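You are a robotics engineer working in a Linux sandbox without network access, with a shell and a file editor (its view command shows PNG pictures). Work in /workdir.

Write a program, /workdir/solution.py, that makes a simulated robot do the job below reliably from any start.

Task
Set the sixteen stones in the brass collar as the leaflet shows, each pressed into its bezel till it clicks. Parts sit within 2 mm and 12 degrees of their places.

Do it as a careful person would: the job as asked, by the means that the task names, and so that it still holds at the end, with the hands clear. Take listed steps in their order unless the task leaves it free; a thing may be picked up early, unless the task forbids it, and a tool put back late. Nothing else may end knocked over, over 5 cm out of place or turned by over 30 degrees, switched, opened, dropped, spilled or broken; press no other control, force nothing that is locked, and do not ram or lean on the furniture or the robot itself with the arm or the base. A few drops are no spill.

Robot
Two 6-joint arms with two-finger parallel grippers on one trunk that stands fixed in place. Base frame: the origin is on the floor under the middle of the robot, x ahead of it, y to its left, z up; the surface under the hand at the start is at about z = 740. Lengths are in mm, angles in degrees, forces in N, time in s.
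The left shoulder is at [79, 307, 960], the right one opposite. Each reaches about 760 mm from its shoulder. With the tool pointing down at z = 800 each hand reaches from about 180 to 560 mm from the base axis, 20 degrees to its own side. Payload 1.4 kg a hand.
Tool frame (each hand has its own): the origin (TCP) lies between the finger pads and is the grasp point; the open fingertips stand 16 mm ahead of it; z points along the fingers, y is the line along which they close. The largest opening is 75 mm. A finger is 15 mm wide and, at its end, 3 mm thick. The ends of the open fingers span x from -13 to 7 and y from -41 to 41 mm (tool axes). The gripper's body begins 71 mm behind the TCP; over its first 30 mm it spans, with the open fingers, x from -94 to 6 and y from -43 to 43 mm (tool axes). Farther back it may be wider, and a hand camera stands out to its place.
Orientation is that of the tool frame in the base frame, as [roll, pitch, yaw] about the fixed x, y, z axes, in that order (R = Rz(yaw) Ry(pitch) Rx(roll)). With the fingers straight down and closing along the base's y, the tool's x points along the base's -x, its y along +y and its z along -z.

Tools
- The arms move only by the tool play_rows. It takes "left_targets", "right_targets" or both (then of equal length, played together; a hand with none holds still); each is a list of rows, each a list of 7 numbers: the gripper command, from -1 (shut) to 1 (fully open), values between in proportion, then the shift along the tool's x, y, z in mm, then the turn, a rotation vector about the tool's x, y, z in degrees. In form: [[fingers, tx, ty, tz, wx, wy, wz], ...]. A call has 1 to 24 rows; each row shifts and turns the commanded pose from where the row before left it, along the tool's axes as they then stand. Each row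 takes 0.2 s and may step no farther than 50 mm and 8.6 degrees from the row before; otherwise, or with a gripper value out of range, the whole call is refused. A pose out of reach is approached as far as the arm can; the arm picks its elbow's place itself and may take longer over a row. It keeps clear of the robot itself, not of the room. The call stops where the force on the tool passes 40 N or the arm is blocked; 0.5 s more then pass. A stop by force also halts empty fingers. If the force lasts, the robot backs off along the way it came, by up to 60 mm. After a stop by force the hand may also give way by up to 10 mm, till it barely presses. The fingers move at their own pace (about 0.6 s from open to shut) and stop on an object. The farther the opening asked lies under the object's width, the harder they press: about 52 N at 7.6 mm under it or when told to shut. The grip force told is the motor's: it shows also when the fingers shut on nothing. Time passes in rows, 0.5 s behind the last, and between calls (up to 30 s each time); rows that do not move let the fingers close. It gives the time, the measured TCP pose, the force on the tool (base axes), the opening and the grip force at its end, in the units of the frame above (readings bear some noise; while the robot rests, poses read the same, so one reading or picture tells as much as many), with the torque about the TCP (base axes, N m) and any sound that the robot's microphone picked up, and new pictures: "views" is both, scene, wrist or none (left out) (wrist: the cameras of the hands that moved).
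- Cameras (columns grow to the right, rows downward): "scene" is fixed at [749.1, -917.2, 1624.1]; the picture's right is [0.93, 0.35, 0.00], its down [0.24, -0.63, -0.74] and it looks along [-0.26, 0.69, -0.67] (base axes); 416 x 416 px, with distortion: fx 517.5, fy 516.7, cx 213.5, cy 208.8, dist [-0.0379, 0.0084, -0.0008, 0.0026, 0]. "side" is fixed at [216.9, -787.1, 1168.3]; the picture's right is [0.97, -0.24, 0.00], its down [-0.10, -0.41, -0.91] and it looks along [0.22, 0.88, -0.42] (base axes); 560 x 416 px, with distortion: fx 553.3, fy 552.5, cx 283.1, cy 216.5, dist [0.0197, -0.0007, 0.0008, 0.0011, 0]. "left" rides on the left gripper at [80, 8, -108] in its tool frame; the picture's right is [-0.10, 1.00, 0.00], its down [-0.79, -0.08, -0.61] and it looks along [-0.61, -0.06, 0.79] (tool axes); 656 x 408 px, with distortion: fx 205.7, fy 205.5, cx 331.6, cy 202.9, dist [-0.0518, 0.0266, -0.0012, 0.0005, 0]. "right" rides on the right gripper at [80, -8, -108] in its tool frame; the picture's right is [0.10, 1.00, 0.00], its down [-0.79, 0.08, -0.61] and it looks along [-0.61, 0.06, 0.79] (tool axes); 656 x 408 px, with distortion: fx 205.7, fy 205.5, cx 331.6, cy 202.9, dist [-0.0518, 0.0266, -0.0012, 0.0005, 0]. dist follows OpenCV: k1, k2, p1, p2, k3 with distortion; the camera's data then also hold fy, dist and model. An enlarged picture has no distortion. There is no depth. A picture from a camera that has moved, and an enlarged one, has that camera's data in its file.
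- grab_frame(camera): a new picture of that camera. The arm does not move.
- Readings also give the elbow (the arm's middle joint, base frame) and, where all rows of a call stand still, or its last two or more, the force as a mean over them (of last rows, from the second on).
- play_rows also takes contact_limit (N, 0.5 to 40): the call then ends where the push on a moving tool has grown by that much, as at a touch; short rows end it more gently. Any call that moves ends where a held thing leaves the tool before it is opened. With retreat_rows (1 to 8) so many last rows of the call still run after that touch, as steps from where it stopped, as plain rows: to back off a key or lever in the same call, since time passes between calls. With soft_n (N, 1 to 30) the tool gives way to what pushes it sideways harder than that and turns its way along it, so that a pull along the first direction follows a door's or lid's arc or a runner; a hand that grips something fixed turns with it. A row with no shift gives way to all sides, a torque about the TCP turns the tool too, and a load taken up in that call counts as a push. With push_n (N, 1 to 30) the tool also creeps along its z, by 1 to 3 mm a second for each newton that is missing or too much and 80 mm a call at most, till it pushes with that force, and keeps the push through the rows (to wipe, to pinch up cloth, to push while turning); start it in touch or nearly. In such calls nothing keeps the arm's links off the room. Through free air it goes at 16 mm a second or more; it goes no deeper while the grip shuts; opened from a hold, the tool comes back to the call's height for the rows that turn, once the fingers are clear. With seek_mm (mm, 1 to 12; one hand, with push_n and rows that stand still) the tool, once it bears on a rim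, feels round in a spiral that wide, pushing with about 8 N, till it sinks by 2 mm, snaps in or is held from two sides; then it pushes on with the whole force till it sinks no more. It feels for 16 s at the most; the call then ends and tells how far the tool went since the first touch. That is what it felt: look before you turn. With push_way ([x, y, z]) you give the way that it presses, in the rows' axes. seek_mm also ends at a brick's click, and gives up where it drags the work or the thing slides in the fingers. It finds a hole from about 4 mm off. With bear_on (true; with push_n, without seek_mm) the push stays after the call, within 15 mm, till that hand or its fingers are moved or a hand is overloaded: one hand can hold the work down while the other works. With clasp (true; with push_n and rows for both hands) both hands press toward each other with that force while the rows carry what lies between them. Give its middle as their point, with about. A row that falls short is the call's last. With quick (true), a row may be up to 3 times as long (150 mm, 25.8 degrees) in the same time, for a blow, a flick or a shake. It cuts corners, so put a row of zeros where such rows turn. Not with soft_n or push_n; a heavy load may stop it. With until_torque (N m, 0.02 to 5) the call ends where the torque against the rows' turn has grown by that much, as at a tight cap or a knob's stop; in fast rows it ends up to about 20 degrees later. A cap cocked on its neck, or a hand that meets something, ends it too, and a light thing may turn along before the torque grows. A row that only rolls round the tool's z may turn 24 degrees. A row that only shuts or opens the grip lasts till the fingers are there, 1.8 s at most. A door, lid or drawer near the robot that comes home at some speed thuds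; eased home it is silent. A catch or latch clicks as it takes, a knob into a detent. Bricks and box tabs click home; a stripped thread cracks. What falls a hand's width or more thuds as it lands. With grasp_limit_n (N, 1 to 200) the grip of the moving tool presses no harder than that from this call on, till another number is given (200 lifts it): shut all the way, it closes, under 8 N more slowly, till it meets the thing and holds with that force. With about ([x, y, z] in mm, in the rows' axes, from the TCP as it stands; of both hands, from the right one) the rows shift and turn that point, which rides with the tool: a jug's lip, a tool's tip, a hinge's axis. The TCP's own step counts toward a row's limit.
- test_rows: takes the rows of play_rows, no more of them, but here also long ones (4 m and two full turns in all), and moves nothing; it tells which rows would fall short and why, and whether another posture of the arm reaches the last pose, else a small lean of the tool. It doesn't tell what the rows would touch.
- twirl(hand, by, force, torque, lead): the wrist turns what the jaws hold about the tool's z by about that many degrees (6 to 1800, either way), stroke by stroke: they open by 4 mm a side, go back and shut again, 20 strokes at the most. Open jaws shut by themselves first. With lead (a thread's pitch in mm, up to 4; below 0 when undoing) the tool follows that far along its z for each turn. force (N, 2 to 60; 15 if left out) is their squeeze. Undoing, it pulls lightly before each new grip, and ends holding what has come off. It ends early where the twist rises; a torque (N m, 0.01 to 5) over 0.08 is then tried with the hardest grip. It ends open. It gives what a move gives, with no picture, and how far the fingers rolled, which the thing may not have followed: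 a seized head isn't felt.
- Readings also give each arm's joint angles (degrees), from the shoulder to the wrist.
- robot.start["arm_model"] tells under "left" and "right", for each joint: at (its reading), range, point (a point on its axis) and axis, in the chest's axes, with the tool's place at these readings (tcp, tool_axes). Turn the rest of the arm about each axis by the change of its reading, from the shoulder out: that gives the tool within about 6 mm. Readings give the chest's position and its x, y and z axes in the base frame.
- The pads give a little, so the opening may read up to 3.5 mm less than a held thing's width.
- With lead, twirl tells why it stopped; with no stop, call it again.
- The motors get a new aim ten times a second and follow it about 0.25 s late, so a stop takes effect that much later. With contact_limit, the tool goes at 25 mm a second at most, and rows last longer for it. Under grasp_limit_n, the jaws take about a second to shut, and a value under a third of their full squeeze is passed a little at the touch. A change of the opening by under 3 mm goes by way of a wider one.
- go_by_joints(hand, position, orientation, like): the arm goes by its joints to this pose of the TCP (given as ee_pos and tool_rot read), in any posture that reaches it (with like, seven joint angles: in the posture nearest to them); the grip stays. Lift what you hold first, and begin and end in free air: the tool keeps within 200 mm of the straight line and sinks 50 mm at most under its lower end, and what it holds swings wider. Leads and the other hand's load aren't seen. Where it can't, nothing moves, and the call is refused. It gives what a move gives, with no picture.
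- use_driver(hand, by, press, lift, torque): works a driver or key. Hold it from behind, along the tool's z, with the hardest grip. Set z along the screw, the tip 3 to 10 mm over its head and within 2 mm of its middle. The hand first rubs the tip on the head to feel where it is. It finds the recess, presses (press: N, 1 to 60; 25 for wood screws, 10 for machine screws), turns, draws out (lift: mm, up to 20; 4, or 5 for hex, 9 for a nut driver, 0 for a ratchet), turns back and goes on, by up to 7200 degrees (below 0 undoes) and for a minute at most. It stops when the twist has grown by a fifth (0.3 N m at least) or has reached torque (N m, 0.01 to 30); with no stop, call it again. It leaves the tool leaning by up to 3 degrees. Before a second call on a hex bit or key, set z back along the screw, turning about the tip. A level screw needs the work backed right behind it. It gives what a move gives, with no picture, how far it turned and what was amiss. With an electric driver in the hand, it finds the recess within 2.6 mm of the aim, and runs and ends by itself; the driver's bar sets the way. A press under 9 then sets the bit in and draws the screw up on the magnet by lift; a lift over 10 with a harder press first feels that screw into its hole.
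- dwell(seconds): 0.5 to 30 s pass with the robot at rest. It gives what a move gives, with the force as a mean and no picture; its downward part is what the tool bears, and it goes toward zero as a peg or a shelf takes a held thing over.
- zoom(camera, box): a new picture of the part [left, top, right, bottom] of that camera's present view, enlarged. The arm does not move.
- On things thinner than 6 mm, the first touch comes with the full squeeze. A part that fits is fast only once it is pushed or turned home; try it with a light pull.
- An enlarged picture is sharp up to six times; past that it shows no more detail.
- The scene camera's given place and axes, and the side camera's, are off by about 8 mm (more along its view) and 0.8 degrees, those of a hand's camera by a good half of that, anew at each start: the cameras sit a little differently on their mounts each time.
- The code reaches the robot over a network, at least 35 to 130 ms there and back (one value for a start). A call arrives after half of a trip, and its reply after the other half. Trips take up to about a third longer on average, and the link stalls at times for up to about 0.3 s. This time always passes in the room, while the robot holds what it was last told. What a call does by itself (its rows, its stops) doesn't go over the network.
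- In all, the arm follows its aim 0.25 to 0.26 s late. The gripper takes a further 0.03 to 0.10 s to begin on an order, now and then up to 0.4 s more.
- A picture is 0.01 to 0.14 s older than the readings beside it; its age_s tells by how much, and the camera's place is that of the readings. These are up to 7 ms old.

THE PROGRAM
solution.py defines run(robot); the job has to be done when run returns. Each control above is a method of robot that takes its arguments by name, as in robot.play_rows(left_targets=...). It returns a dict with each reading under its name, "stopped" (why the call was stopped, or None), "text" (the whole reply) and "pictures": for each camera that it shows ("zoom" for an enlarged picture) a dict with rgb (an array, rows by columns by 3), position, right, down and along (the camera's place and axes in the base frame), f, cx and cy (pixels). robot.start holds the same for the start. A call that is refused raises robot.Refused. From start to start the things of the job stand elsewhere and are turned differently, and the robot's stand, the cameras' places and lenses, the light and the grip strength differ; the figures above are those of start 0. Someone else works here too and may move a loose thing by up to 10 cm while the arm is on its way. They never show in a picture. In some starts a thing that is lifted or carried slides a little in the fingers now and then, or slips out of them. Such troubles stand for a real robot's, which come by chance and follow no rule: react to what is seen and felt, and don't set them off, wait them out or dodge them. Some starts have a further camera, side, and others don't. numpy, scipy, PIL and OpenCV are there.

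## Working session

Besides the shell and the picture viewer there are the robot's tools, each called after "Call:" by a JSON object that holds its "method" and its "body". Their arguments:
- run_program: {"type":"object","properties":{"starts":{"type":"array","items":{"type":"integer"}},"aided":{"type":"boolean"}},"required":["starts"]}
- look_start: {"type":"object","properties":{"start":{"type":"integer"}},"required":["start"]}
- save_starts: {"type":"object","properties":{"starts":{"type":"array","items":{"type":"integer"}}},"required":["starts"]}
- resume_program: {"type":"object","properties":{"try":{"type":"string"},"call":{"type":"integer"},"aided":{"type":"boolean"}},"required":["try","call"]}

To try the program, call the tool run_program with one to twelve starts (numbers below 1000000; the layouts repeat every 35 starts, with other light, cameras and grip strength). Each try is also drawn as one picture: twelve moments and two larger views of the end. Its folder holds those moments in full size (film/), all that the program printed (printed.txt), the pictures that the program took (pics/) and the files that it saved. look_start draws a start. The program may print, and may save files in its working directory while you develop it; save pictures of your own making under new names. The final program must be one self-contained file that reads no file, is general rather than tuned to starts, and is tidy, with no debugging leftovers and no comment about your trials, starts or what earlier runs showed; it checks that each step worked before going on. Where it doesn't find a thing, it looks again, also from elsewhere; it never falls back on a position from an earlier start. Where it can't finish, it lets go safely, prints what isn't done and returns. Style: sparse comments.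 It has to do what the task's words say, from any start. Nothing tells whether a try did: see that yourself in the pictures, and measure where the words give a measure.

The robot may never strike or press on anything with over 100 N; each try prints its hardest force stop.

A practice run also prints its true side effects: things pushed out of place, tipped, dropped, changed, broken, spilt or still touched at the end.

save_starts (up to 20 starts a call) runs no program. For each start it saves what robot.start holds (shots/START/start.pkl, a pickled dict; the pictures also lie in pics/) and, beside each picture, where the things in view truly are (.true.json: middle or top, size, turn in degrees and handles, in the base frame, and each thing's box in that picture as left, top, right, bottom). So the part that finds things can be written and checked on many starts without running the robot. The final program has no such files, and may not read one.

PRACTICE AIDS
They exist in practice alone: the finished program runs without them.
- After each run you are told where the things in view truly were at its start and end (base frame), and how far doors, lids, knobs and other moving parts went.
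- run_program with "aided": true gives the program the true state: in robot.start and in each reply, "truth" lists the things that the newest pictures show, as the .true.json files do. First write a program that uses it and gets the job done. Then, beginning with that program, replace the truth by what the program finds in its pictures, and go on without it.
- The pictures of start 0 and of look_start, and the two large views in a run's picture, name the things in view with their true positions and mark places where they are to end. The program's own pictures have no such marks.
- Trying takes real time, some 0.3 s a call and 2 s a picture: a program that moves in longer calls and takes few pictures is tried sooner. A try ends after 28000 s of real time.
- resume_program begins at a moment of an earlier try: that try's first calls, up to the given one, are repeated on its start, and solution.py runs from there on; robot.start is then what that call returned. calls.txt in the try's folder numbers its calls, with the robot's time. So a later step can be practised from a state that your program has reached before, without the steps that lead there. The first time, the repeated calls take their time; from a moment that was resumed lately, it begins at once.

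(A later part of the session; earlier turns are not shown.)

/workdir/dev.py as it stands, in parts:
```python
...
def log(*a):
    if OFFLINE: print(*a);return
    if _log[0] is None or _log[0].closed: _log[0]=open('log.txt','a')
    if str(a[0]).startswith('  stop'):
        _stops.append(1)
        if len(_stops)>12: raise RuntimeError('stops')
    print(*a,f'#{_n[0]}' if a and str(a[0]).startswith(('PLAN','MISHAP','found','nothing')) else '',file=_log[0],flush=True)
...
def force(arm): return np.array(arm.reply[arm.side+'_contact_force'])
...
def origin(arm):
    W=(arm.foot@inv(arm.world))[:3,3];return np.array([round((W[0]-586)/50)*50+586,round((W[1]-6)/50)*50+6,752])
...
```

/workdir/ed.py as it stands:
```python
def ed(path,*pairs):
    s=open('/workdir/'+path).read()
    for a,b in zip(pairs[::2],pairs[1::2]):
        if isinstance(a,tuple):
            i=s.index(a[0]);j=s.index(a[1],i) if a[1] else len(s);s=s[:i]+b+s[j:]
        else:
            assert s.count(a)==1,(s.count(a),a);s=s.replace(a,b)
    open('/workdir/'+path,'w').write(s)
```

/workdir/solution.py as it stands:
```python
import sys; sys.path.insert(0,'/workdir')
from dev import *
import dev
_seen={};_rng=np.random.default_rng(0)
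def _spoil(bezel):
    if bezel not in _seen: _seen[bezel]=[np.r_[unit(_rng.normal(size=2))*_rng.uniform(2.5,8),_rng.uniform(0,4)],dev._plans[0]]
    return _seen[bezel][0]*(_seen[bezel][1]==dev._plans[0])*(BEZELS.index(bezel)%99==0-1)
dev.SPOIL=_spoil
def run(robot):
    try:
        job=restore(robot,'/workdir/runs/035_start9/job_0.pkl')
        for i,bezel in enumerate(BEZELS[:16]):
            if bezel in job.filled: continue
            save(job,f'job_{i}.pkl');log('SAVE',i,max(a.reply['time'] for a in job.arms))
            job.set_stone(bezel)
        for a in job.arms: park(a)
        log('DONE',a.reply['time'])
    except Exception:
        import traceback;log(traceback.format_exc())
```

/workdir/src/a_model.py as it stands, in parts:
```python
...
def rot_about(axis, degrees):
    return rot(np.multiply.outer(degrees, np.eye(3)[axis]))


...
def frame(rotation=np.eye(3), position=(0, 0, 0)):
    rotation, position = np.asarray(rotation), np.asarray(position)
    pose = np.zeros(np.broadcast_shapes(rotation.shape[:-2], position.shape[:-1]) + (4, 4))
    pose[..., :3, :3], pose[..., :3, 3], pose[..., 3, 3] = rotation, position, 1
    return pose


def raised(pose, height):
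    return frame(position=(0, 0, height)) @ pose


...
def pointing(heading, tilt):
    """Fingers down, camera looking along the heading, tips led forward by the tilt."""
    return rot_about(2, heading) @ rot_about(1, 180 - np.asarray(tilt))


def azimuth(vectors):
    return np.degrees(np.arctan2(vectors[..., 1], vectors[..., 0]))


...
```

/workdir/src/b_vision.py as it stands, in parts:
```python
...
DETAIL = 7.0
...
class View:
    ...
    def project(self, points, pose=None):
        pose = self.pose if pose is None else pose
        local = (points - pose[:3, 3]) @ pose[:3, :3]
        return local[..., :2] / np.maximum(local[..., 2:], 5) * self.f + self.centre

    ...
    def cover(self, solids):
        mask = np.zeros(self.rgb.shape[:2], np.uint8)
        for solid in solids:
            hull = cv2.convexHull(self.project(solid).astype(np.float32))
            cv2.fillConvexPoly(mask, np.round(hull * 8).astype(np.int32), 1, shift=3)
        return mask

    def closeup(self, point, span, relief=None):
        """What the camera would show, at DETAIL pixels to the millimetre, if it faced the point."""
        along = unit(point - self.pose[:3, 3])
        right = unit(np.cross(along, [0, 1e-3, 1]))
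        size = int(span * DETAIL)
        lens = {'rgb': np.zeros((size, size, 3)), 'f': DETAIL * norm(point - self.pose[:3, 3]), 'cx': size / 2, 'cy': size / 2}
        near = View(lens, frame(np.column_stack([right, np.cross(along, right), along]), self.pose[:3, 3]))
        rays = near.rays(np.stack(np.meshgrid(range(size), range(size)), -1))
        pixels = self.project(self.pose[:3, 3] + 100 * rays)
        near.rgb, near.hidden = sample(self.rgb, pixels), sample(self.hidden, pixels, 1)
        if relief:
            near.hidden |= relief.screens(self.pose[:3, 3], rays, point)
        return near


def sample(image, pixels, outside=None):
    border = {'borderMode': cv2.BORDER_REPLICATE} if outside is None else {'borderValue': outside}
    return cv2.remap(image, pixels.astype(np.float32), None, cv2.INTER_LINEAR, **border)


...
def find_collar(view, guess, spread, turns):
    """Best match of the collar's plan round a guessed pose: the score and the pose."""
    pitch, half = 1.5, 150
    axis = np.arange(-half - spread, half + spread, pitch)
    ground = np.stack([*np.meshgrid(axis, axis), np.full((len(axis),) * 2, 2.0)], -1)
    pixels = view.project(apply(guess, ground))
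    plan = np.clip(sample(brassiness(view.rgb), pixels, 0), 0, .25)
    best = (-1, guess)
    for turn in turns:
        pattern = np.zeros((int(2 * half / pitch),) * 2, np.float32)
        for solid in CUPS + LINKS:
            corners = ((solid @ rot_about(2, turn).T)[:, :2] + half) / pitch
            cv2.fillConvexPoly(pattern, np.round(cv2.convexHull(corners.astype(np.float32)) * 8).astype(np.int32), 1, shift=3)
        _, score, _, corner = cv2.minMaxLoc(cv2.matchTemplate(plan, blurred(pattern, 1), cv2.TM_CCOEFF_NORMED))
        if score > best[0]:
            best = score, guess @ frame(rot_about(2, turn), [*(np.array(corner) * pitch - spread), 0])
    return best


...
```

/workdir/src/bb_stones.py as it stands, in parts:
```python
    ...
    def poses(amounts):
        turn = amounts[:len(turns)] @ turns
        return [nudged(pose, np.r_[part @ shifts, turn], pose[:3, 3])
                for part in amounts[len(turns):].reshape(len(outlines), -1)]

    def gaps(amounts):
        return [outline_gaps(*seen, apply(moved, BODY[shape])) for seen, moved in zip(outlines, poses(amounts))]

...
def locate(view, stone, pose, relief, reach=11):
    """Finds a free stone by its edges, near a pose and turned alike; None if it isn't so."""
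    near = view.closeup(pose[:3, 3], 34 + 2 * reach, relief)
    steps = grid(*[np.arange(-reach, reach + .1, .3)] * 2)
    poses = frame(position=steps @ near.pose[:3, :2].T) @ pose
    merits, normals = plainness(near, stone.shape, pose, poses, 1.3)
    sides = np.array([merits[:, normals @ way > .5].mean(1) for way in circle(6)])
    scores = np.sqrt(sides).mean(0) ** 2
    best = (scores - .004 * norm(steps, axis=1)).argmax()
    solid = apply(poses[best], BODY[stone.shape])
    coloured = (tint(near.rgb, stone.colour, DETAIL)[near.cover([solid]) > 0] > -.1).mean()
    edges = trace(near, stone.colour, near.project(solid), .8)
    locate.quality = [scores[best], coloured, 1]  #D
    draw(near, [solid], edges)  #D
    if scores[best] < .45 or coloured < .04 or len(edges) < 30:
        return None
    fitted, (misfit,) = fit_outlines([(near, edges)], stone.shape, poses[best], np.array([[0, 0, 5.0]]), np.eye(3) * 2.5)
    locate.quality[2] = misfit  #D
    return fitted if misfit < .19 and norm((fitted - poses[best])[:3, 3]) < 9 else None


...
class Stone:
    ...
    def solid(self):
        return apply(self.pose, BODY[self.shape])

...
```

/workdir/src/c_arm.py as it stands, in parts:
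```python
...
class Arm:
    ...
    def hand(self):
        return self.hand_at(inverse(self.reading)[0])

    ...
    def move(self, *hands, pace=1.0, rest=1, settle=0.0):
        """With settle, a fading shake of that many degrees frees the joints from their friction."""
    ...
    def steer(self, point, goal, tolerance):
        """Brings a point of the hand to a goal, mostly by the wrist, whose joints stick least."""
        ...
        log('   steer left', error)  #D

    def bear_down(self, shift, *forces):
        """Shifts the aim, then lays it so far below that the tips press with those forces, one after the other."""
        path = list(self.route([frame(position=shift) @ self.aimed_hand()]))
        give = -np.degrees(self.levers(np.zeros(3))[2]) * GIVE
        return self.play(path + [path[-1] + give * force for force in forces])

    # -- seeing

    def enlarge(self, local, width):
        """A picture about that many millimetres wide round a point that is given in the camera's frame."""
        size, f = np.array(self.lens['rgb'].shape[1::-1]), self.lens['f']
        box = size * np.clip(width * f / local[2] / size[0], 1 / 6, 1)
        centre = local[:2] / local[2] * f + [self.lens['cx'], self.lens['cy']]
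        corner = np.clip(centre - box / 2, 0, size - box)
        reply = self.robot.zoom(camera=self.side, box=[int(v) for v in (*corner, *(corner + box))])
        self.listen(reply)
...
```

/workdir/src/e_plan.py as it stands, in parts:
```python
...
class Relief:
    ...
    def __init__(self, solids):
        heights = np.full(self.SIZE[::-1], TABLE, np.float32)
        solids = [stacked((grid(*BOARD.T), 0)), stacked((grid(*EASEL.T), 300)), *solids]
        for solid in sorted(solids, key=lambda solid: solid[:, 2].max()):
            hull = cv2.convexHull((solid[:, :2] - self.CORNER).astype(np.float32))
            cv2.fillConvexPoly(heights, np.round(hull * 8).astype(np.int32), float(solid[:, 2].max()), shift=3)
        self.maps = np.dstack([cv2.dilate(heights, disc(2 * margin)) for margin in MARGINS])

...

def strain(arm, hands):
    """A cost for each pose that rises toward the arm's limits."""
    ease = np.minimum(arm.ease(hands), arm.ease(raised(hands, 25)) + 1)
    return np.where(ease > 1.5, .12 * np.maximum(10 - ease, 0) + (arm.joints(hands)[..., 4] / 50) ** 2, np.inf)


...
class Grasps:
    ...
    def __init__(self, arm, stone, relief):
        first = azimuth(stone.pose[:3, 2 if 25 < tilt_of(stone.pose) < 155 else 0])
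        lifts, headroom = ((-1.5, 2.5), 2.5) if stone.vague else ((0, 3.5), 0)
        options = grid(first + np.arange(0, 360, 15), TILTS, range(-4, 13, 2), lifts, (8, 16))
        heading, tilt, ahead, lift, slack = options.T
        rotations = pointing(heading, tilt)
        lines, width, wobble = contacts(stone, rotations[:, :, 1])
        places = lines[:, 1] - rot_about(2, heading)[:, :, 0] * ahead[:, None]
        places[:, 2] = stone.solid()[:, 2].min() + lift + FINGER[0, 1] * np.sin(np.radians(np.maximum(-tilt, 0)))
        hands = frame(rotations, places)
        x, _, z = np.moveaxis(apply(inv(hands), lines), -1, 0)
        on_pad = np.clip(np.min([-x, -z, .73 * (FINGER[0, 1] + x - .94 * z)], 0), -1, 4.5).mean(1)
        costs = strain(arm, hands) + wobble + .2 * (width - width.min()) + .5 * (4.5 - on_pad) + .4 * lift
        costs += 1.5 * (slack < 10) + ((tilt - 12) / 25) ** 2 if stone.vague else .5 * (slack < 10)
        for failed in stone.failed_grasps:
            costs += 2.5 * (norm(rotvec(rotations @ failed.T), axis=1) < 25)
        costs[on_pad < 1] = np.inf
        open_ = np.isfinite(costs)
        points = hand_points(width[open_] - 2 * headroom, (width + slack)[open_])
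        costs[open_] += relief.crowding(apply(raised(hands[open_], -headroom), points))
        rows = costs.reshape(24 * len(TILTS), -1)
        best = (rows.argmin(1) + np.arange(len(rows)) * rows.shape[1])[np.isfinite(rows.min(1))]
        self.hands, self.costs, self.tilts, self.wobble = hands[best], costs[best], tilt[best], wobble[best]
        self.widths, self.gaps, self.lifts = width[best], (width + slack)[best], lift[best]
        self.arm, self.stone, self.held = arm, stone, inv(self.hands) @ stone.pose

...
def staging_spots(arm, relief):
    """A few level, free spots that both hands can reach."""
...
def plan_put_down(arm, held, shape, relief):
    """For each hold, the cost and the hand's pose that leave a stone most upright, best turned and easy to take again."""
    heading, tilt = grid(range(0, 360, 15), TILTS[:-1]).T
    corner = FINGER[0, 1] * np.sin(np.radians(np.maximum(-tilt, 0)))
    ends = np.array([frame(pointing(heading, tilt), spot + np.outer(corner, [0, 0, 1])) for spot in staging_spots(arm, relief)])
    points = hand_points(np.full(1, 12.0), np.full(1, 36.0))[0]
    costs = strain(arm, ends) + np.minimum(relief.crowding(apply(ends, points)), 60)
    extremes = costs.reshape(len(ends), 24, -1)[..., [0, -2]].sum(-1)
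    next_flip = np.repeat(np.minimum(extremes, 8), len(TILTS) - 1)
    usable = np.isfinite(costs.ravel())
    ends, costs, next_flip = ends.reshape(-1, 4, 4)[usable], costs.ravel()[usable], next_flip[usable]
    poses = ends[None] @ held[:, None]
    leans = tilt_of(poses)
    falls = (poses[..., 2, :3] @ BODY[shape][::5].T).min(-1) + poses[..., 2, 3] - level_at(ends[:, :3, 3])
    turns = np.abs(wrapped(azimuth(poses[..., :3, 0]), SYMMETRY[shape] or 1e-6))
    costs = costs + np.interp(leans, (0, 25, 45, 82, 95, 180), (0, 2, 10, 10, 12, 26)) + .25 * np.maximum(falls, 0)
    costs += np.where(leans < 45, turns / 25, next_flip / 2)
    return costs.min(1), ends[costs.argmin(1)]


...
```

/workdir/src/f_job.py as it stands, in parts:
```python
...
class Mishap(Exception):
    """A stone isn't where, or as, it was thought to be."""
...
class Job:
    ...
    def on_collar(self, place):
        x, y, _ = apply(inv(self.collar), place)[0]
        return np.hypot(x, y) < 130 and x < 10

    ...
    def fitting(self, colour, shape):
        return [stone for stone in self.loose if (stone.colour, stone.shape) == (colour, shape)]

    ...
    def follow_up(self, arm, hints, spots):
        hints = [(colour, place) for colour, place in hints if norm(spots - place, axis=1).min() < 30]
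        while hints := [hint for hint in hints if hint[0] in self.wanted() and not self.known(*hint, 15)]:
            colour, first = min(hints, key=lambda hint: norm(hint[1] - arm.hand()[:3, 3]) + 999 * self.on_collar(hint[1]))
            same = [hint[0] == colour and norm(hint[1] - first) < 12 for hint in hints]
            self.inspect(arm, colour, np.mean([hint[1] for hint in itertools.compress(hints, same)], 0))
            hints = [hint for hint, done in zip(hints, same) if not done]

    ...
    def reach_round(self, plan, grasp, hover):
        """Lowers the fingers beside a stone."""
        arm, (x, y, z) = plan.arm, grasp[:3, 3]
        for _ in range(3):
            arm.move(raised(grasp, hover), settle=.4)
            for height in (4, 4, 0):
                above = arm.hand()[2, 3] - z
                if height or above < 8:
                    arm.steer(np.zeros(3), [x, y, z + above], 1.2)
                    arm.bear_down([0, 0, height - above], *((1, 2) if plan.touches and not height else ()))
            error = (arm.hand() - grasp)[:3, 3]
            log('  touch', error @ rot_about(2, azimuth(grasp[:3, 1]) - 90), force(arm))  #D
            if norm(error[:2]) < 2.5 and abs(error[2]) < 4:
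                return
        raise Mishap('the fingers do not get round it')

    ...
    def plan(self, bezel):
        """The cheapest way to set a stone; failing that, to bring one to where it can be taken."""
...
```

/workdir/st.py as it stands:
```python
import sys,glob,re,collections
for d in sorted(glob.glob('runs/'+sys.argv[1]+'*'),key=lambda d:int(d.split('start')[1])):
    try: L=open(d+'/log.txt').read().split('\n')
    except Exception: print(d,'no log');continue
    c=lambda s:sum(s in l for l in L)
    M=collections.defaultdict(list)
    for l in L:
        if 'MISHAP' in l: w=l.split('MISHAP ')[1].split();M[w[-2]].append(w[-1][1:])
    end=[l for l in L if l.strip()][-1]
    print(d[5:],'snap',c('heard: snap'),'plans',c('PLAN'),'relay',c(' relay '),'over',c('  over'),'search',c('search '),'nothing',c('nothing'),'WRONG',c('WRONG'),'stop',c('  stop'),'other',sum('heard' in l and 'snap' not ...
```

```bash
cd /workdir; python st.py 036; awk '/PLAN/{p=($0~/ rake /)} p||/MISHAP|WRONG/' runs/036_start9/log.txt | cut -c1-170
```

```text
036_start9 snap 16 plans 43 relay 15 over 56 search 0 nothing 0 WRONG 0 stop 0 other 0 | DONE 2568.4  otherwise:116,119 it:184
PLAN teardrop teal stone at 0 degrees left rake [ 12. 303.  -3.] (-9, 46)->(-9, 46) held [ 14.6   0.  -28.1] gap 0 cost -1.6 tilt 34->34 t 405.0 #37
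  hover [79.6 79.4 10.2] [-0.4 -1.9  0.9] 0.3 
   steer left [1.6 0.9 2.4] 
  touch [ 1.7 -0.9 12.2] [-3.9  0.2  1.1] 
  touch [1.7 1.2 9.8] [-0.9 -0.6 -0.1] 
   steer left [-1.1 -0.2 -2.7] 
  touch [-0.3  0.3  0.1] [ 6.2 -0.4  2.1] 
  rake [ 5.7 -0.6  0.3] [ 9.6 -0.4  1. ] 
  rake [ 4.6 -0.6  1.5] [5.9 0.1 0.1] 
  rake [ 1.7 -1.2  2.3] [8.3 0.  0.4] 
  rake [1.  0.3 3.7] [ 9.4 -1.1 -0.8] 
  rake [ 1.8 -0.5  4.2] [ 8.  -0.1  0. ] 
  rake [1.9 0.9 5.2] [ 4.5 -0.1  1.7] 
  rake [4.9 0.5 6. ] [ 6.  -0.1  2. ] 
found teardrop teal [-21. 301.  -6.] t0 5 0.37 | d [-2.1  4.1 -0. ] yaw 177.3  #43
PLAN teardrop teal stone at 0 degrees left rake [-21. 301.  -6.] (-16, 37)->(-16, 37) held [ 14.   -1.4 -17.8] gap 0 cost -0.1 tilt 0->0 t 481.0 #43
  hover [73.6 89.2  8.7] [-0.7 -0.5  0.9] 3.7 
  touch [-0.3  0.4 -0.4] [-8.9 -0.4  2.3] 
  rake [ 6.  -0.9  0.4] [5.6 0.  2.1] 
  rake [ 1.7 -0.2  0.7] [8.9 0.1 1. ] 
  rake [ 0.1 -1.2  0.1] [ 4.5 -0.7  1.8] 
  rake [-0.  -1.   0.1] [ 5.3 -0.7  1.4] 
  rake [ 0.5 -0.8  0.1] [ 4.5 -0.7  1.9] 
  rake [-0.1 -0.4  0.4] [ 8.8 -0.5 -0.2] 
  rake [ 1.2 -0.3 -0.2] [ 3.8 -0.4  1.5] 
found teardrop teal [-67. 310.  -6.] t0 3 0.64 | d [-1.9  3.2 -0.4] yaw 179.3  #47
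PLAN oval blue stone at -18 degrees right rake [ 63. -78.   6.] (42, 33)->(42, 33) held [  9.9  -5.  -11.7] gap 0 cost -1.2 tilt 0->0 t 731.5 #80
  hover [77.9 90.6  9.6] [-0.5 -3.1  2.9] 1.1 
  touch [ 0.7  0.1 -2.2] [3.3 1.2 1.4] 
  rake [ 2.7  1.9 -1.5] [5.3 3.2 0.6] 
  rake [-0.4  3.  -1.4] [ 4.7  2.6 -0.3] 
  rake [-0.2  3.5 -1.7] [3.9 2.8 0.7] 
  rake [ 0.2 -2.7 -1.7] [3.9 2.2 0.4] 
  rake [ 0.3 -0.  -1.9] [3.6 0.4 1.2] 
  rake [-0.2  1.6 -1.5] [7.  3.4 0.2] 
  rake [-0.4 -1.4 -1.8] [3.6 1.1 1.7] 
found oval blue [  49. -122.    8.] t0 2 0.75 | d [-1.2  0.6  2.1] yaw 0.2  #83
MISHAP it lies otherwise #116
MISHAP it lies otherwise #119
PLAN large teal stone at -36 degrees left rake [ 73. 151.   6.] (-59, 26)->(-59, 26) held [ 12.6   5.3 -11.1] gap 0 cost 1.5 tilt 0->0 t 1234.0 #143
  hover [78.1 93.7  7.3] [0.3 0.9 1.9] 1.2 
  touch [ 0.3 -0.  -1.9] [-0.1  0.1  2.5] 
  rake [ 1.6 -4.1 -1.4] [ 8.8 -3.2  0. ] 
  rake [ 0.  -7.3 -1.4] [ 5.7 -3.3  0.1] 
  rake [-2.  -6.9 -0.6] [11.2 -5.8 -2.5] 
  rake [-0.4 -5.  -1.1] [ 5.  -3.2  0.4] 
  rake [ 0.  -1.3 -1.2] [ 7.  -3.8 -1.2] 
  rake [ 0.2  0.7 -2. ] [-2.5 -2.   2.6] 
  rake [ 0.8  0.7 -1.5] [ 3.2 -2.7  0.9] 
found large teal [ 80. 192.   8.] t0 2 0.56 | d [-2.2  2.5  2.3] yaw 0.0  #146
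PLAN large teal stone at -36 degrees left rake [ 80. 192.   6.] (41, 25)->(41, 25) held [ 12.7  -4.8 -10.6] gap 0 cost 2.2 tilt 0->0 t 1265.9 #146
  hover [75.8 90.3  9.5] [ 0.5 -0.8  1.6] 0.6 
  touch [-0.5  0.5 -1.9] [-7.1  0.7  2.6] 
  rake [ 1.9  2.5 -1.5] [-1.4  0.5  3. ] 
  rake [ 3.5  6.1 -0.9] [ 4.1 -0.1  0.9] 
  rake [ 2.1  5.1 -0.5] [ 9.9 -0.8 -0.5] 
  rake [ 0.7  3.2 -1.4] [-3.6  3.2  3.4] 
  rake [-0.7 -3.6 -0.7] [ 6.3 -0.6 -0.5] 
  rake [ 1.2  1.9 -0.9] [ 2.7  0.2 -0.1] 
  rake [-0.1  1.5 -0.8] [3.8 0.6 2. ] 
found large teal [ 63. 156.   8.] t0 2 0.7 | d [-2.4  0.3  2.2] yaw -0.0  #149
PLAN large teal stone at -36 degrees left rake [ 63. 156.   6.] (22, 33)->(22, 33) held [ 12.2  -6.2 -12.7] gap 0 cost 0.0 tilt 0->0 t 1304.3 #149
  hover [74.  88.   8.1] [1.1 2.6 0.9] 1.4 
  touch [ 0.6 -0.9 -1.1] [0.7 0.  2.7] 
  rake [3.3 2.2 0.5] [5.9 0.2 0.4] 
  rake [1.6 3.6 0.1] [ 7.2  0.1 -0.6] 
  rake [ 1.3  4.8 -0.1] [6.6 0.9 0.8] 
  rake [ 3.8  7.7 -0.1] [4.5 1.6 1.2] 
  rake [-1.1 -2.3  0.3] [ 6.9 -0.2  0.5] 
  rake [-0.2 -0.1  0.4] [6.9 0.  0.3] 
  rake [0.7 1.3 0. ] [1.4 2.4 0.5] 
found large teal [ 43. 127.   7.] t0 2 0.78 | d [-1.8  3.5  0.9] yaw 0.0  #152
PLAN large teal stone at -36 degrees left rake [ 43. 127.   6.] (-45, 33)->(-45, 33) held [ 12.2   6.2 -12.7] gap 0 cost -1.2 tilt 0->0 t 1337.7 #152
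  hover [76.9 91.9  7.3] [-0.  -0.7  1.8] -0.3 
  touch [ 1.5  1.5 -1.3] [ 1.8 -1.   2.4] 
  rake [ 0.1 -3.7 -0.8] [-2.2  2.   1.2] 
  rake [-0.3 -6.7 -0.5] [ 4.9 -3.2  1. ] 
  rake [-0.7 -6.1 -1. ] [ 3.9 -3.7  1.3] 
  rake [-0.4 -2.5 -0.8] [ 3.3 -3.9  0.5] 
  rake [ 0.5  2.  -0.8] [ 3.1 -2.6  1.7] 
  rake [ 1.1 -0.8 -1. ] [ 3.3 -3.3  1.1] 
  rake [ 0.3  0.8 -1.1] [ 2.7 -3.6 -0.4] 
found large teal [ 32. 170.   8.] t0 2 1.07 | d [-1.8  3.   1.6] yaw 0.0  #155
MISHAP the fingers do not get round it #184
```

```bash
cd /workdir && for r in 035_start32 035_start34 036_start9 035_start21 035_start22; do echo == $r; awk '/PLAN/{b=""} {b=b $0 "\n"} /MISHAP/{printf "%s", b; b=""; n=2; next} n>0{print; n--}' runs/$r/log.txt | cut -c1-175; done; grep -h WRONG runs/035*/log.txt | cut -c1-200
```

```text
== 035_start32
PLAN teardrop teal stone at 0 degrees left set [-180.  -54.   -6.] (27, 12)->(-90, 12) held [-11.   -0.   -3.8] gap 35 cost 8.5 tilt 0->0 t 427.2 #36
  hover [75.9 88.1  8.7] [ 0.  -0.7  3. ] -0.5 
   steer left [ 2.9 -2.8  0.3] 
  touch [-0.8  3.9  0.4] [-0.3  0.2  5.4] 
  touch [-0.8 -1.1  8.7] [-3.9  3.2  3.8] 
  touch [-0.5 -0.7  9. ] [ 2.8 -1.   2.7] 
MISHAP the fingers do not get round it #37
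found teardrop teal [-180.  -52.   -4.] t0 3 0.38 | d [-1.7  2.6  1.7] yaw -179.7  #40
PLAN teardrop teal stone at 0 degrees left set [-180.  -52.   -6.] (-153, -18)->(90, -18) held [-3.1  0.  -3.4] gap 35 cost 9.5 tilt 0->0 t 483.5 #40
PLAN teardrop teal stone at 0 degrees left set [-180.  -52.   -6.] (-153, -18)->(90, -18) held [-3.1  0.  -3.4] gap 35 cost 9.5 tilt 0->0 t 483.5 #40
  hover [81.9 92.  14.4] [ 0.3 -1.   3.2] -1.7 
  touch [0.2 0.3 8.4] [0.8 0.9 2.5] 
  touch [-0.1  0.4  8.3] [-1.8  0.3  2.9] 
  touch [0.5 0.2 8.6] [-1.2  0.3  3. ] 
MISHAP the fingers do not get round it #41
found teardrop teal [-180.  -53.   -4.] t0 3 0.51 | d [-2.3  1.7  1.5] yaw -179.5  #44
PLAN teardrop teal stone at 0 degrees left set [-180.  -53.   -6.] (28, 12)->(-90, 12) held [-11.   -0.   -3.8] gap 35 cost 11.0 tilt 0->0 t 534.9 #44
PLAN small white stone at 26 degrees left relay [ 63. 185.   6.] (-8, 43)->(-45, 43) held [-4.1  0.  -4.4] gap 31 cost 0.8 tilt 0->0 t 796.6 #92
  hover [ 72.    2.3 100. ] 
MISHAP it lies otherwise #93
found small white [ 62. 180.   8.] t0 2 2.35 | d [-1.2  0.3  2. ] yaw 0.0  #95
PLAN small white stone at 26 degrees left set [ 62. 180.   6.] (-124, -36)->(75, -36) held [-10.8   0.   -2.2] gap 31 cost 9.0 tilt 0->0 t 828.0 #95
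== 035_start34
PLAN large teal stone at -36 degrees right set [ -47. -239.    6.] (26, 30)->(30, 30) held [-4.7  0.  -4.2] gap 36 cost 1.8 tilt 0->0 t 721.5 #97
  hover [80.3 94.   7. ] [-1.6  2.  -0.6] 0.3 
  touch [2.6 0.5 8.8] [0.4 0.  1.2] 
  touch [ 3.3 -0.3 10.7] [-1.2 -1.1  0.9] 
  touch [ 3.4 -0.3 10.6] [2.5 1.  1.3] 
MISHAP the fingers do not get round it #98
found large teal [ -48. -237.    6.] t0 2 1.0 | d [-2.8 -1.2 -0.3] yaw -0.0  #100
PLAN large teal stone at -36 degrees right set [ -48. -237.    6.] (-3, 30)->(30, 30) held [-4.7  0.  -4.2] gap 36 cost 1.8 tilt 0->0 t 774.7 #100
== 036_start9
PLAN small white stone at -26 degrees right set [-334.  114.   -6.] (50, 30)->(15, 30) held [-4.7  0.  -4.2] gap 31 cost 1.7 tilt 0->0 t 1035.7 #115
  hover [ 77.1   0.  100. ] 
MISHAP it lies otherwise #116
found small white [-334.  111.   -1.] t0 2 1.7 | d [-4.3 -0.   5.5] yaw 0.0  #118
PLAN small white stone at -26 degrees right set [-334.  111.   -6.] (79, 30)->(15, 30) held [-4.7  0.  -4.2] gap 31 cost 1.8 tilt 0->0 t 1061.6 #118
PLAN small white stone at -26 degrees right set [-334.  111.   -6.] (79, 30)->(15, 30) held [-4.7  0.  -4.2] gap 31 cost 1.8 tilt 0->0 t 1061.6 #118
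  hover [ 76.7   0.  100. ] 
MISHAP it lies otherwise #119
found small white [-335.  111.   -0.] t0 2 1.38 | d [-4.9  0.3  5.7] yaw -0.0  #121
PLAN small white stone at -26 degrees right set [-335.  111.   -6.] (-31, 30)->(15, 30) held [-4.7 -0.  -4.2] gap 31 cost 2.1 tilt 0->0 t 1078.5 #121
PLAN square blue stone at -52 degrees right relay [  27. -183.    6.] (-29, 49)->(45, 49) held [-4.5  0.  -3.9] gap 35 cost 2.0 tilt 0->0 t 1594.1 #183
  hover [77.  88.6  7.8] [ 1.9 -0.9  0.9] 1.2 
  touch [ 1.5  2.2 12.8] [6.  1.2 0.6] 
  touch [0.5 0.8 8.6] [-2.9 -0.5  1.2] 
  touch [2.  2.1 0.6] [4.  0.9 1.9] 
MISHAP the fingers do not get round it #184
found square blue [  27. -185.    8.] t0 2 0.64 | d [-1.2  0.2  2.3] yaw -0.6  #186
PLAN square blue stone at -52 degrees right relay [  27. -185.    6.] (16, 43)->(0, 43) held [-4.1  0.  -4.4] gap 31 cost 2.3 tilt 0->0 t 1647.7 #186
== 035_start21
PLAN teardrop teal stone at 0 degrees right set [-298.   56.   -6.] (28, 22)->(15, 22) held [-7.7 -1.  -3.4] gap 35 cost 1.4 tilt 0->0 t 359.9 #36
  hover [ 10.8   0.  100. ] 
MISHAP it lies otherwise #37
nothing teal [-297.8   55.5   -6. ] 0 #37
search 0 {'teal'} t 366.1 
== 035_start22
PLAN small white stone at -26 degrees left set [-90. 247.   6.] (33, 2)->(15, 2) held [-6.2  0.  -5.8] gap 31 cost 0.7 tilt 0->0 t 727.2 #81
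  hover [ 11.4   1.2 100. ] 
MISHAP it lies otherwise #82
nothing white [-89.6 246.7   6. ] 0 #82
search 0 {'white'} t 744.2 
  drop small white [-72. -36.  15.] t0 | d [-3.9 -2.5  3.1] yaw 0.0 WRONG small round white stone 16 
  drop small red [-18. -77.  13.] t0 | d [-2.1  0.1  0.3] yaw 0.0 WRONG small round red stone 13 
found oval blue [ 95. -84.   6.] t108 2 0.03 | d [-15.2  -0.6  10.8] yaw -53.4 WRONG oval blue stone 90 #127
```

```bash
cd /workdir && python - <<'E'
import cv2,numpy as np
F=['036_start9/d0116','036_start9/d0119','036_start9/d0122','035_start32/d0093','035_start32/d0096']
cv2.imwrite('tmp/a.png',np.hstack([cv2.resize(cv2.imread(f'runs/{f}.jpg'),(300,300)) for f in F]))
E
grep -h -B1 'hover' runs/03[0-6]*/log.txt | grep -A1 'white' | grep hover | awk '{gsub(/[\[\]]/," ");print int($3/10)*10}' | sort -n | uniq -c | tr '\n' ';'
```

```text
     13 0;      6 10;      2 20;      4 30;      4 40;      7 50;     18 60;     12 70;     13 80;     17 90;
```

View /workdir/tmp/a.png

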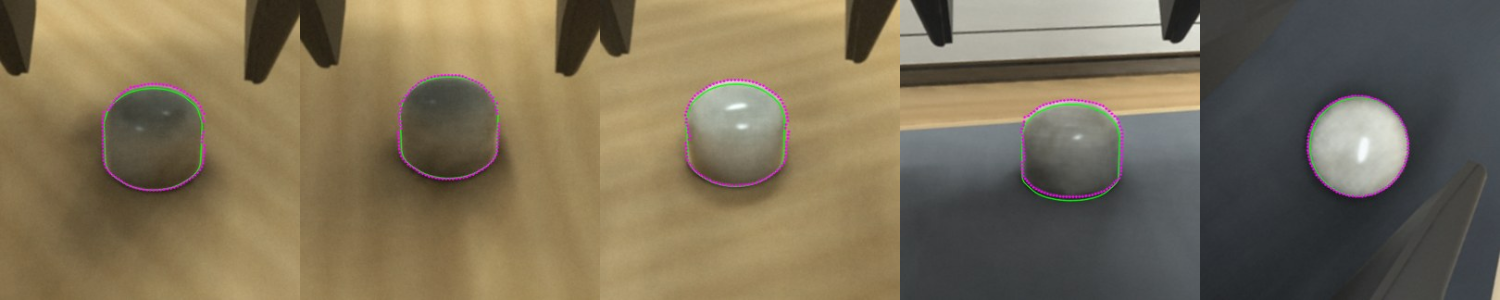

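```bash
cd /workdir && grep -h -A2 -E 'hover \[[^]]*\] $' runs/02[6-9]*/log.txt runs/03[0-6]*/log.txt | grep -v -E '^--|MISHAP' | cut -c1-100 | paste - - | cut -c1-150
```

```text
  hover [ 24.8  70.  100. ] 	found large red [-168.   53.    8.] t0 2 0.43 | d [-2.8  1.6  1.5] yaw 0.0  #43
  hover [ 72.    3.3 100. ] 	found small white [-255.  -45.   -2.] t0 2 1.72 | d [-3.1 -0.7  4.2] yaw -0.0  #92
  hover [ 75.9   0.  100. ] 	found small white [-256.  -44.   -2.] t0 2 1.52 | d [-3.7  0.2  4.2] yaw 0.0  #95
  hover [  8.5   0.  100. ] 	nothing white [-231.9   -4.1   -6. ] 0 #95
  hover [ 16.7   0.  100. ] 	nothing teal [-161.2   46.3    6. ] 0 #97
  hover [ 49.8   0.  100. ] 	nothing blue [-46.   60.2   5.5] 5 #136
  hover [ 55.7   0.3 100. ] 	nothing blue [-45.1  61.9   7. ] 5 #163
  hover [ 17.5   0.  100. ] 	nothing teal [-202.9   29.    -4.4] 0 #166
  hover [ 77.7   0.9 100. ] 	found small white [-276.  103.   -0.] t0 2 1.52 | d [-3.  -0.3  5.6] yaw -0.0  #87
  hover [ 71.4   1.2 100. ] 	found small white [ 23. 315.  -2.] t163 2 1.59 | d [-4.3  5.6  3.6] yaw -0.0  #106
  hover [ 72.5   1.6 100. ] 	found small white [ 23. 315.  -3.] t163 2 1.38 | d [-4.2  5.6  3.1] yaw -0.0  #109
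  hover [ 31.2  66.3 100. ] 	found small white [ -0. 308.  -4.] t0 3 1.52 | d [-1.   4.4  2.3] yaw 0.0  #102
  hover [  8.9   0.  100. ] 	nothing blue [   6.7 -346.4   -6. ] 0 #191
  hover [89.3 95.1  3.3] 	vague small teal [ -37. -107.   11.] t0 4 0 | d [ 0.9 -1.6  2. ] yaw -0.0 WRONG small round teal sto
  hover [ 10.8   0.  100. ] 	nothing teal [-297.8   55.5   -6. ] 0 #37
  hover [ 11.4   1.2 100. ] 	nothing white [-89.6 246.7   6. ] 0 #82
  hover [ 72.    2.3 100. ] 	found small white [ 62. 180.   8.] t0 2 2.35 | d [-1.2  0.3  2. ] yaw 0.0  #95
  hover [ 77.1   0.  100. ] 	found small white [-334.  111.   -1.] t0 2 1.7 | d [-4.3 -0.   5.5] yaw 0.0  #118
  hover [ 76.7   0.  100. ] 	found small white [-335.  111.   -0.] t0 2 1.38 | d [-4.9  0.3  5.7] yaw -0.0  #121
```

```bash
cd /workdir && python - <<'E'
from ed import ed
ed('src/bb_stones.py',"if scores[best] < .45 or coloured < .04 or len(edges) < 30:","if scores[best] < (.45 if coloured > .04 else .65) or len(edges) < 30:")
ed('src/f_job.py',("            for height in (4, 4, 0):","            error = (arm.hand() - grasp)[:3, 3]"),'''            for step in range(4):
                above = arm.hand()[2, 3] - z
                arm.steer(np.zeros(3), [x, y, z + above], 1.2)
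                if step > 1 and above < 8:
                    arm.bear_down([0, 0, -above], *((1, 2) if plan.touches else ()))
                    break
                arm.bear_down([0, 0, 4 - above])
''')
E
python build.py tmp/sol.py; awk 'length>120{print NR": "$0}' tmp/sol.py
```

```text
undefined set()
unused {'run', '__init__', '_'}
unused attrs set()
lines 1609 long [280, 329, 547, 590, 1135, 1144, 1147, 1264, 1327, 1335, 1343, 1359, 1496, 1581]
280:         lens = {'rgb': np.zeros((size, size, 3)), 'f': DETAIL * norm(point - self.pose[:3, 3]), 'cx': size / 2, 'cy': size / 2}
329:             cv2.fillConvexPoly(pattern, np.round(cv2.convexHull(corners.astype(np.float32)) * 8).astype(np.int32), 1, shift=3)
547:     return np.mean(poses(amounts), 0), np.array([.15 * np.log1p((part / .15) ** 2).mean() ** .5 for part in gaps(amounts)])
590:     fitted, (misfit,) = fit_outlines([(near, edges)], stone.shape, poses[best], np.array([[0, 0, 5.0]]), np.eye(3) * 2.5)
1135:     merits = np.where(taken, norm(around, axis=1), 50).min(1) - .05 * np.abs(norm(spots - arm.world[:3, 3], axis=1) - 420)
1144:     """For each hold, the cost and the hand's pose that leave a stone most upright, best turned and easy to take again."""
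1147:     ends = np.array([frame(pointing(heading, tilt), spot + np.outer(corner, [0, 0, 1])) for spot in staging_spots(arm, relief)])
1264:         empty = [bezel for bezel in BEZELS if (bezel.colour, bezel.shape) == (colour, shape) and bezel not in self.filled]
1327:             rounds = [(spots[norm(spots - near, axis=1) < radius], width) for radius, width in ((55, 300), (135, 360))] + rounds
1335:                     self.follow_up(arm, [hint for hint in hints if number or self.filled or not self.on_collar(hint[1])],
1343:             colour, first = min(hints, key=lambda hint: norm(hint[1] - arm.hand()[:3, 3]) + 999 * self.on_collar(hint[1]))
1359:         """Brings the hand over a stone; returns the stone's pose as seen from there, and the hand's height over its goal."""
1496:             if norm(error[:2]) < .5 + .1 * attempt and abs(error[2]) < 1.9 + .1 * attempt and abs(twist) < 2 + .3 * attempt:
1581:                 self.loose = [stone for stone in self.loose if norm((stone.pose - self.collar @ bezel.seat)[:2, 3]) > 12]
```

```bash
cd /workdir && python - <<'E'
from ed import ed
ed('src/f_job.py',("        arm, (x, y, z) = plan.arm, grasp[:3, 3]","        raise Mishap('the fingers do not"),'''        for _ in range(3):
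            plan.arm.move(raised(grasp, hover), settle=.4)
            arrived = plan.arm.descend(grasp[:3, 3], *((1, 2) if plan.touches else ()))
            log('  touch', (plan.arm.hand() - grasp)[:3, 3] @ rot_about(2, azimuth(grasp[:3, 1]) - 90), force(plan.arm))  #D
            if arrived:
                return
''',
'''        empty = [bezel for bezel in BEZELS if (bezel.colour, bezel.shape) == (colour, shape) and bezel not in self.filled]
        return len(empty) - len(self.fitting(colour, shape))''','''        empty = [(bezel.colour, bezel.shape) for bezel in BEZELS if bezel not in self.filled]
        return empty.count((colour, shape)) - len(self.fitting(colour, shape))''',
'''            rounds = [(spots[norm(spots - near, axis=1) < radius], width) for radius, width in ((55, 300), (135, 360))] + rounds
''','''            away = norm(spots - near, axis=1)
            rounds = [(spots[away < 55], 300), (spots[away < 135], 360)] + rounds
''',
'''                    self.follow_up(arm, [hint for hint in hints if number or self.filled or not self.on_collar(hint[1])],
                                   spots[own])
''','''                    if not (number or self.filled):
                        hints = [(colour, place) for colour, place in hints if not self.on_collar(place)]
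                    self.follow_up(arm, hints, spots[own])
''',
'''            colour, first = min(hints, key=lambda hint: norm(hint[1] - arm.hand()[:3, 3]) + 999 * self.on_collar(hint[1]))
''','''            colour, first = min(hints, key=lambda hint: (self.on_collar(hint[1]), norm(hint[1] - arm.hand()[:3, 3])))
''',
'''"""Brings the hand over a stone; returns the stone's pose as seen from there, and the hand's height over its goal."""''',
'''"""Brings the hand over a stone; returns the stone's pose as seen from there, and how high the hand hovers."""''',
'''            if norm(error[:2]) < .5 + .1 * attempt and abs(error[2]) < 1.9 + .1 * attempt and abs(twist) < 2 + .3 * attempt:
''','''            slack = .1 * attempt
            if norm(error[:2]) < .5 + slack and abs(error[2]) < 1.9 + slack and abs(twist) < 2 + 3 * slack:
''',
'''                self.loose = [stone for stone in self.loose if norm((stone.pose - self.collar @ bezel.seat)[:2, 3]) > 12]
                return self.filled.append(bezel)
''','''                seat = self.collar @ bezel.seat
                self.loose = [stone for stone in self.loose if norm((stone.pose - seat)[:2, 3]) > 12]
                self.filled.append(bezel)
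                return
''')
ed('src/c_arm.py','''    # -- seeing
''','''    def descend(self, goal, *forces):
        """Lowers the fingertips to a point in steps, and bears down there; tells whether they have got there."""
        for step in range(4):
            above = self.hand()[2, 3] - goal[2]
            self.steer(np.zeros(3), goal + [0, 0, above], 1.2)
            if step > 1 and above < 8:
                self.bear_down([0, 0, -above], *forces)
                error = self.hand()[:3, 3] - goal
                return norm(error[:2]) < 2.5 and abs(error[2]) < 4
            self.bear_down([0, 0, 4 - above])
        return False

    # -- seeing
''')
ed('src/b_vision.py','''            hull = cv2.convexHull(self.project(solid).astype(np.float32))
            cv2.fillConvexPoly(mask, np.round(hull * 8).astype(np.int32), 1, shift=3)
''','''            fill_hull(mask, self.project(solid), 1)
''','''        size = int(span * DETAIL)
        lens = {'rgb': np.zeros((size, size, 3)), 'f': DETAIL * norm(point - self.pose[:3, 3]), 'cx': size / 2, 'cy': size / 2}
''','''        size, distance = int(span * DETAIL), norm(point - self.pose[:3, 3])
        lens = {'rgb': np.zeros((size, size, 3)), 'f': DETAIL * distance, 'cx': size / 2, 'cy': size / 2}
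''','''            corners = ((solid @ rot_about(2, turn).T)[:, :2] + half) / pitch
            cv2.fillConvexPoly(pattern, np.round(cv2.convexHull(corners.astype(np.float32)) * 8).astype(np.int32), 1, shift=3)
''','''            fill_hull(pattern, ((solid @ rot_about(2, turn).T)[:, :2] + half) / pitch, 1)
''','''def sample(image''','''def fill_hull(image, pixels, value):
    hull = cv2.convexHull(pixels.astype(np.float32))
    cv2.fillConvexPoly(image, np.round(hull * 8).astype(np.int32), float(value), shift=3)


def sample(image''')
ed('src/e_plan.py','''            hull = cv2.convexHull((solid[:, :2] - self.CORNER).astype(np.float32))
            cv2.fillConvexPoly(heights, np.round(hull * 8).astype(np.int32), float(solid[:, 2].max()), shift=3)
''','''            fill_hull(heights, solid[:, :2] - self.CORNER, solid[:, 2].max())
''','''    merits = np.where(taken, norm(around, axis=1), 50).min(1) - .05 * np.abs(norm(spots - arm.world[:3, 3], axis=1) - 420)
''','''    room = np.where(taken, norm(around, axis=1), 50).min(1)
    merits = room - .05 * np.abs(norm(spots - arm.world[:3, 3], axis=1) - 420)
''','''"""For each hold, the cost and the hand's pose that leave a stone most upright, best turned and easy to take again."""''',
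'''"""For each hold, the cost and the hand's pose that leave a stone most upright and easy to take again."""''',
'''    corner = FINGER[0, 1] * np.sin(np.radians(np.maximum(-tilt, 0)))
    ends = np.array([frame(pointing(heading, tilt), spot + np.outer(corner, [0, 0, 1])) for spot in staging_spots(arm, relief)])
''','''    lifts = np.outer(heel(tilt), [0, 0, 1])
    ends = np.array([frame(pointing(heading, tilt), spot + lifts) for spot in staging_spots(arm, relief)])
''',"lift + FINGER[0, 1] * np.sin(np.radians(np.maximum(-tilt, 0)))","lift + heel(tilt)",
'''def strain(arm''','''def heel(tilt):
    """How far the fingertips' other corner lies below the hand's origin."""
    return FINGER[0, 1] * np.sin(np.radians(np.maximum(-tilt, 0)))


def strain(arm''')
ed('src/bb_stones.py','''    return np.mean(poses(amounts), 0), np.array([.15 * np.log1p((part / .15) ** 2).mean() ** .5 for part in gaps(amounts)])
''','''    misfits = [.15 * np.log1p((part / .15) ** 2).mean() ** .5 for part in gaps(amounts)]
    return np.mean(poses(amounts), 0), np.array(misfits)
''',"poses[best], np.array([[0, 0, 5.0]]), np.eye(3) * 2.5)","poses[best], np.eye(3)[2:] * 5, np.eye(3) * 2.5)")
E
python build.py tmp/sol.py; ./mk.sh fresh
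```

```text
undefined set()
unused {'_', '__init__', 'run'}
unused attrs set()
lines 1627 long []
```

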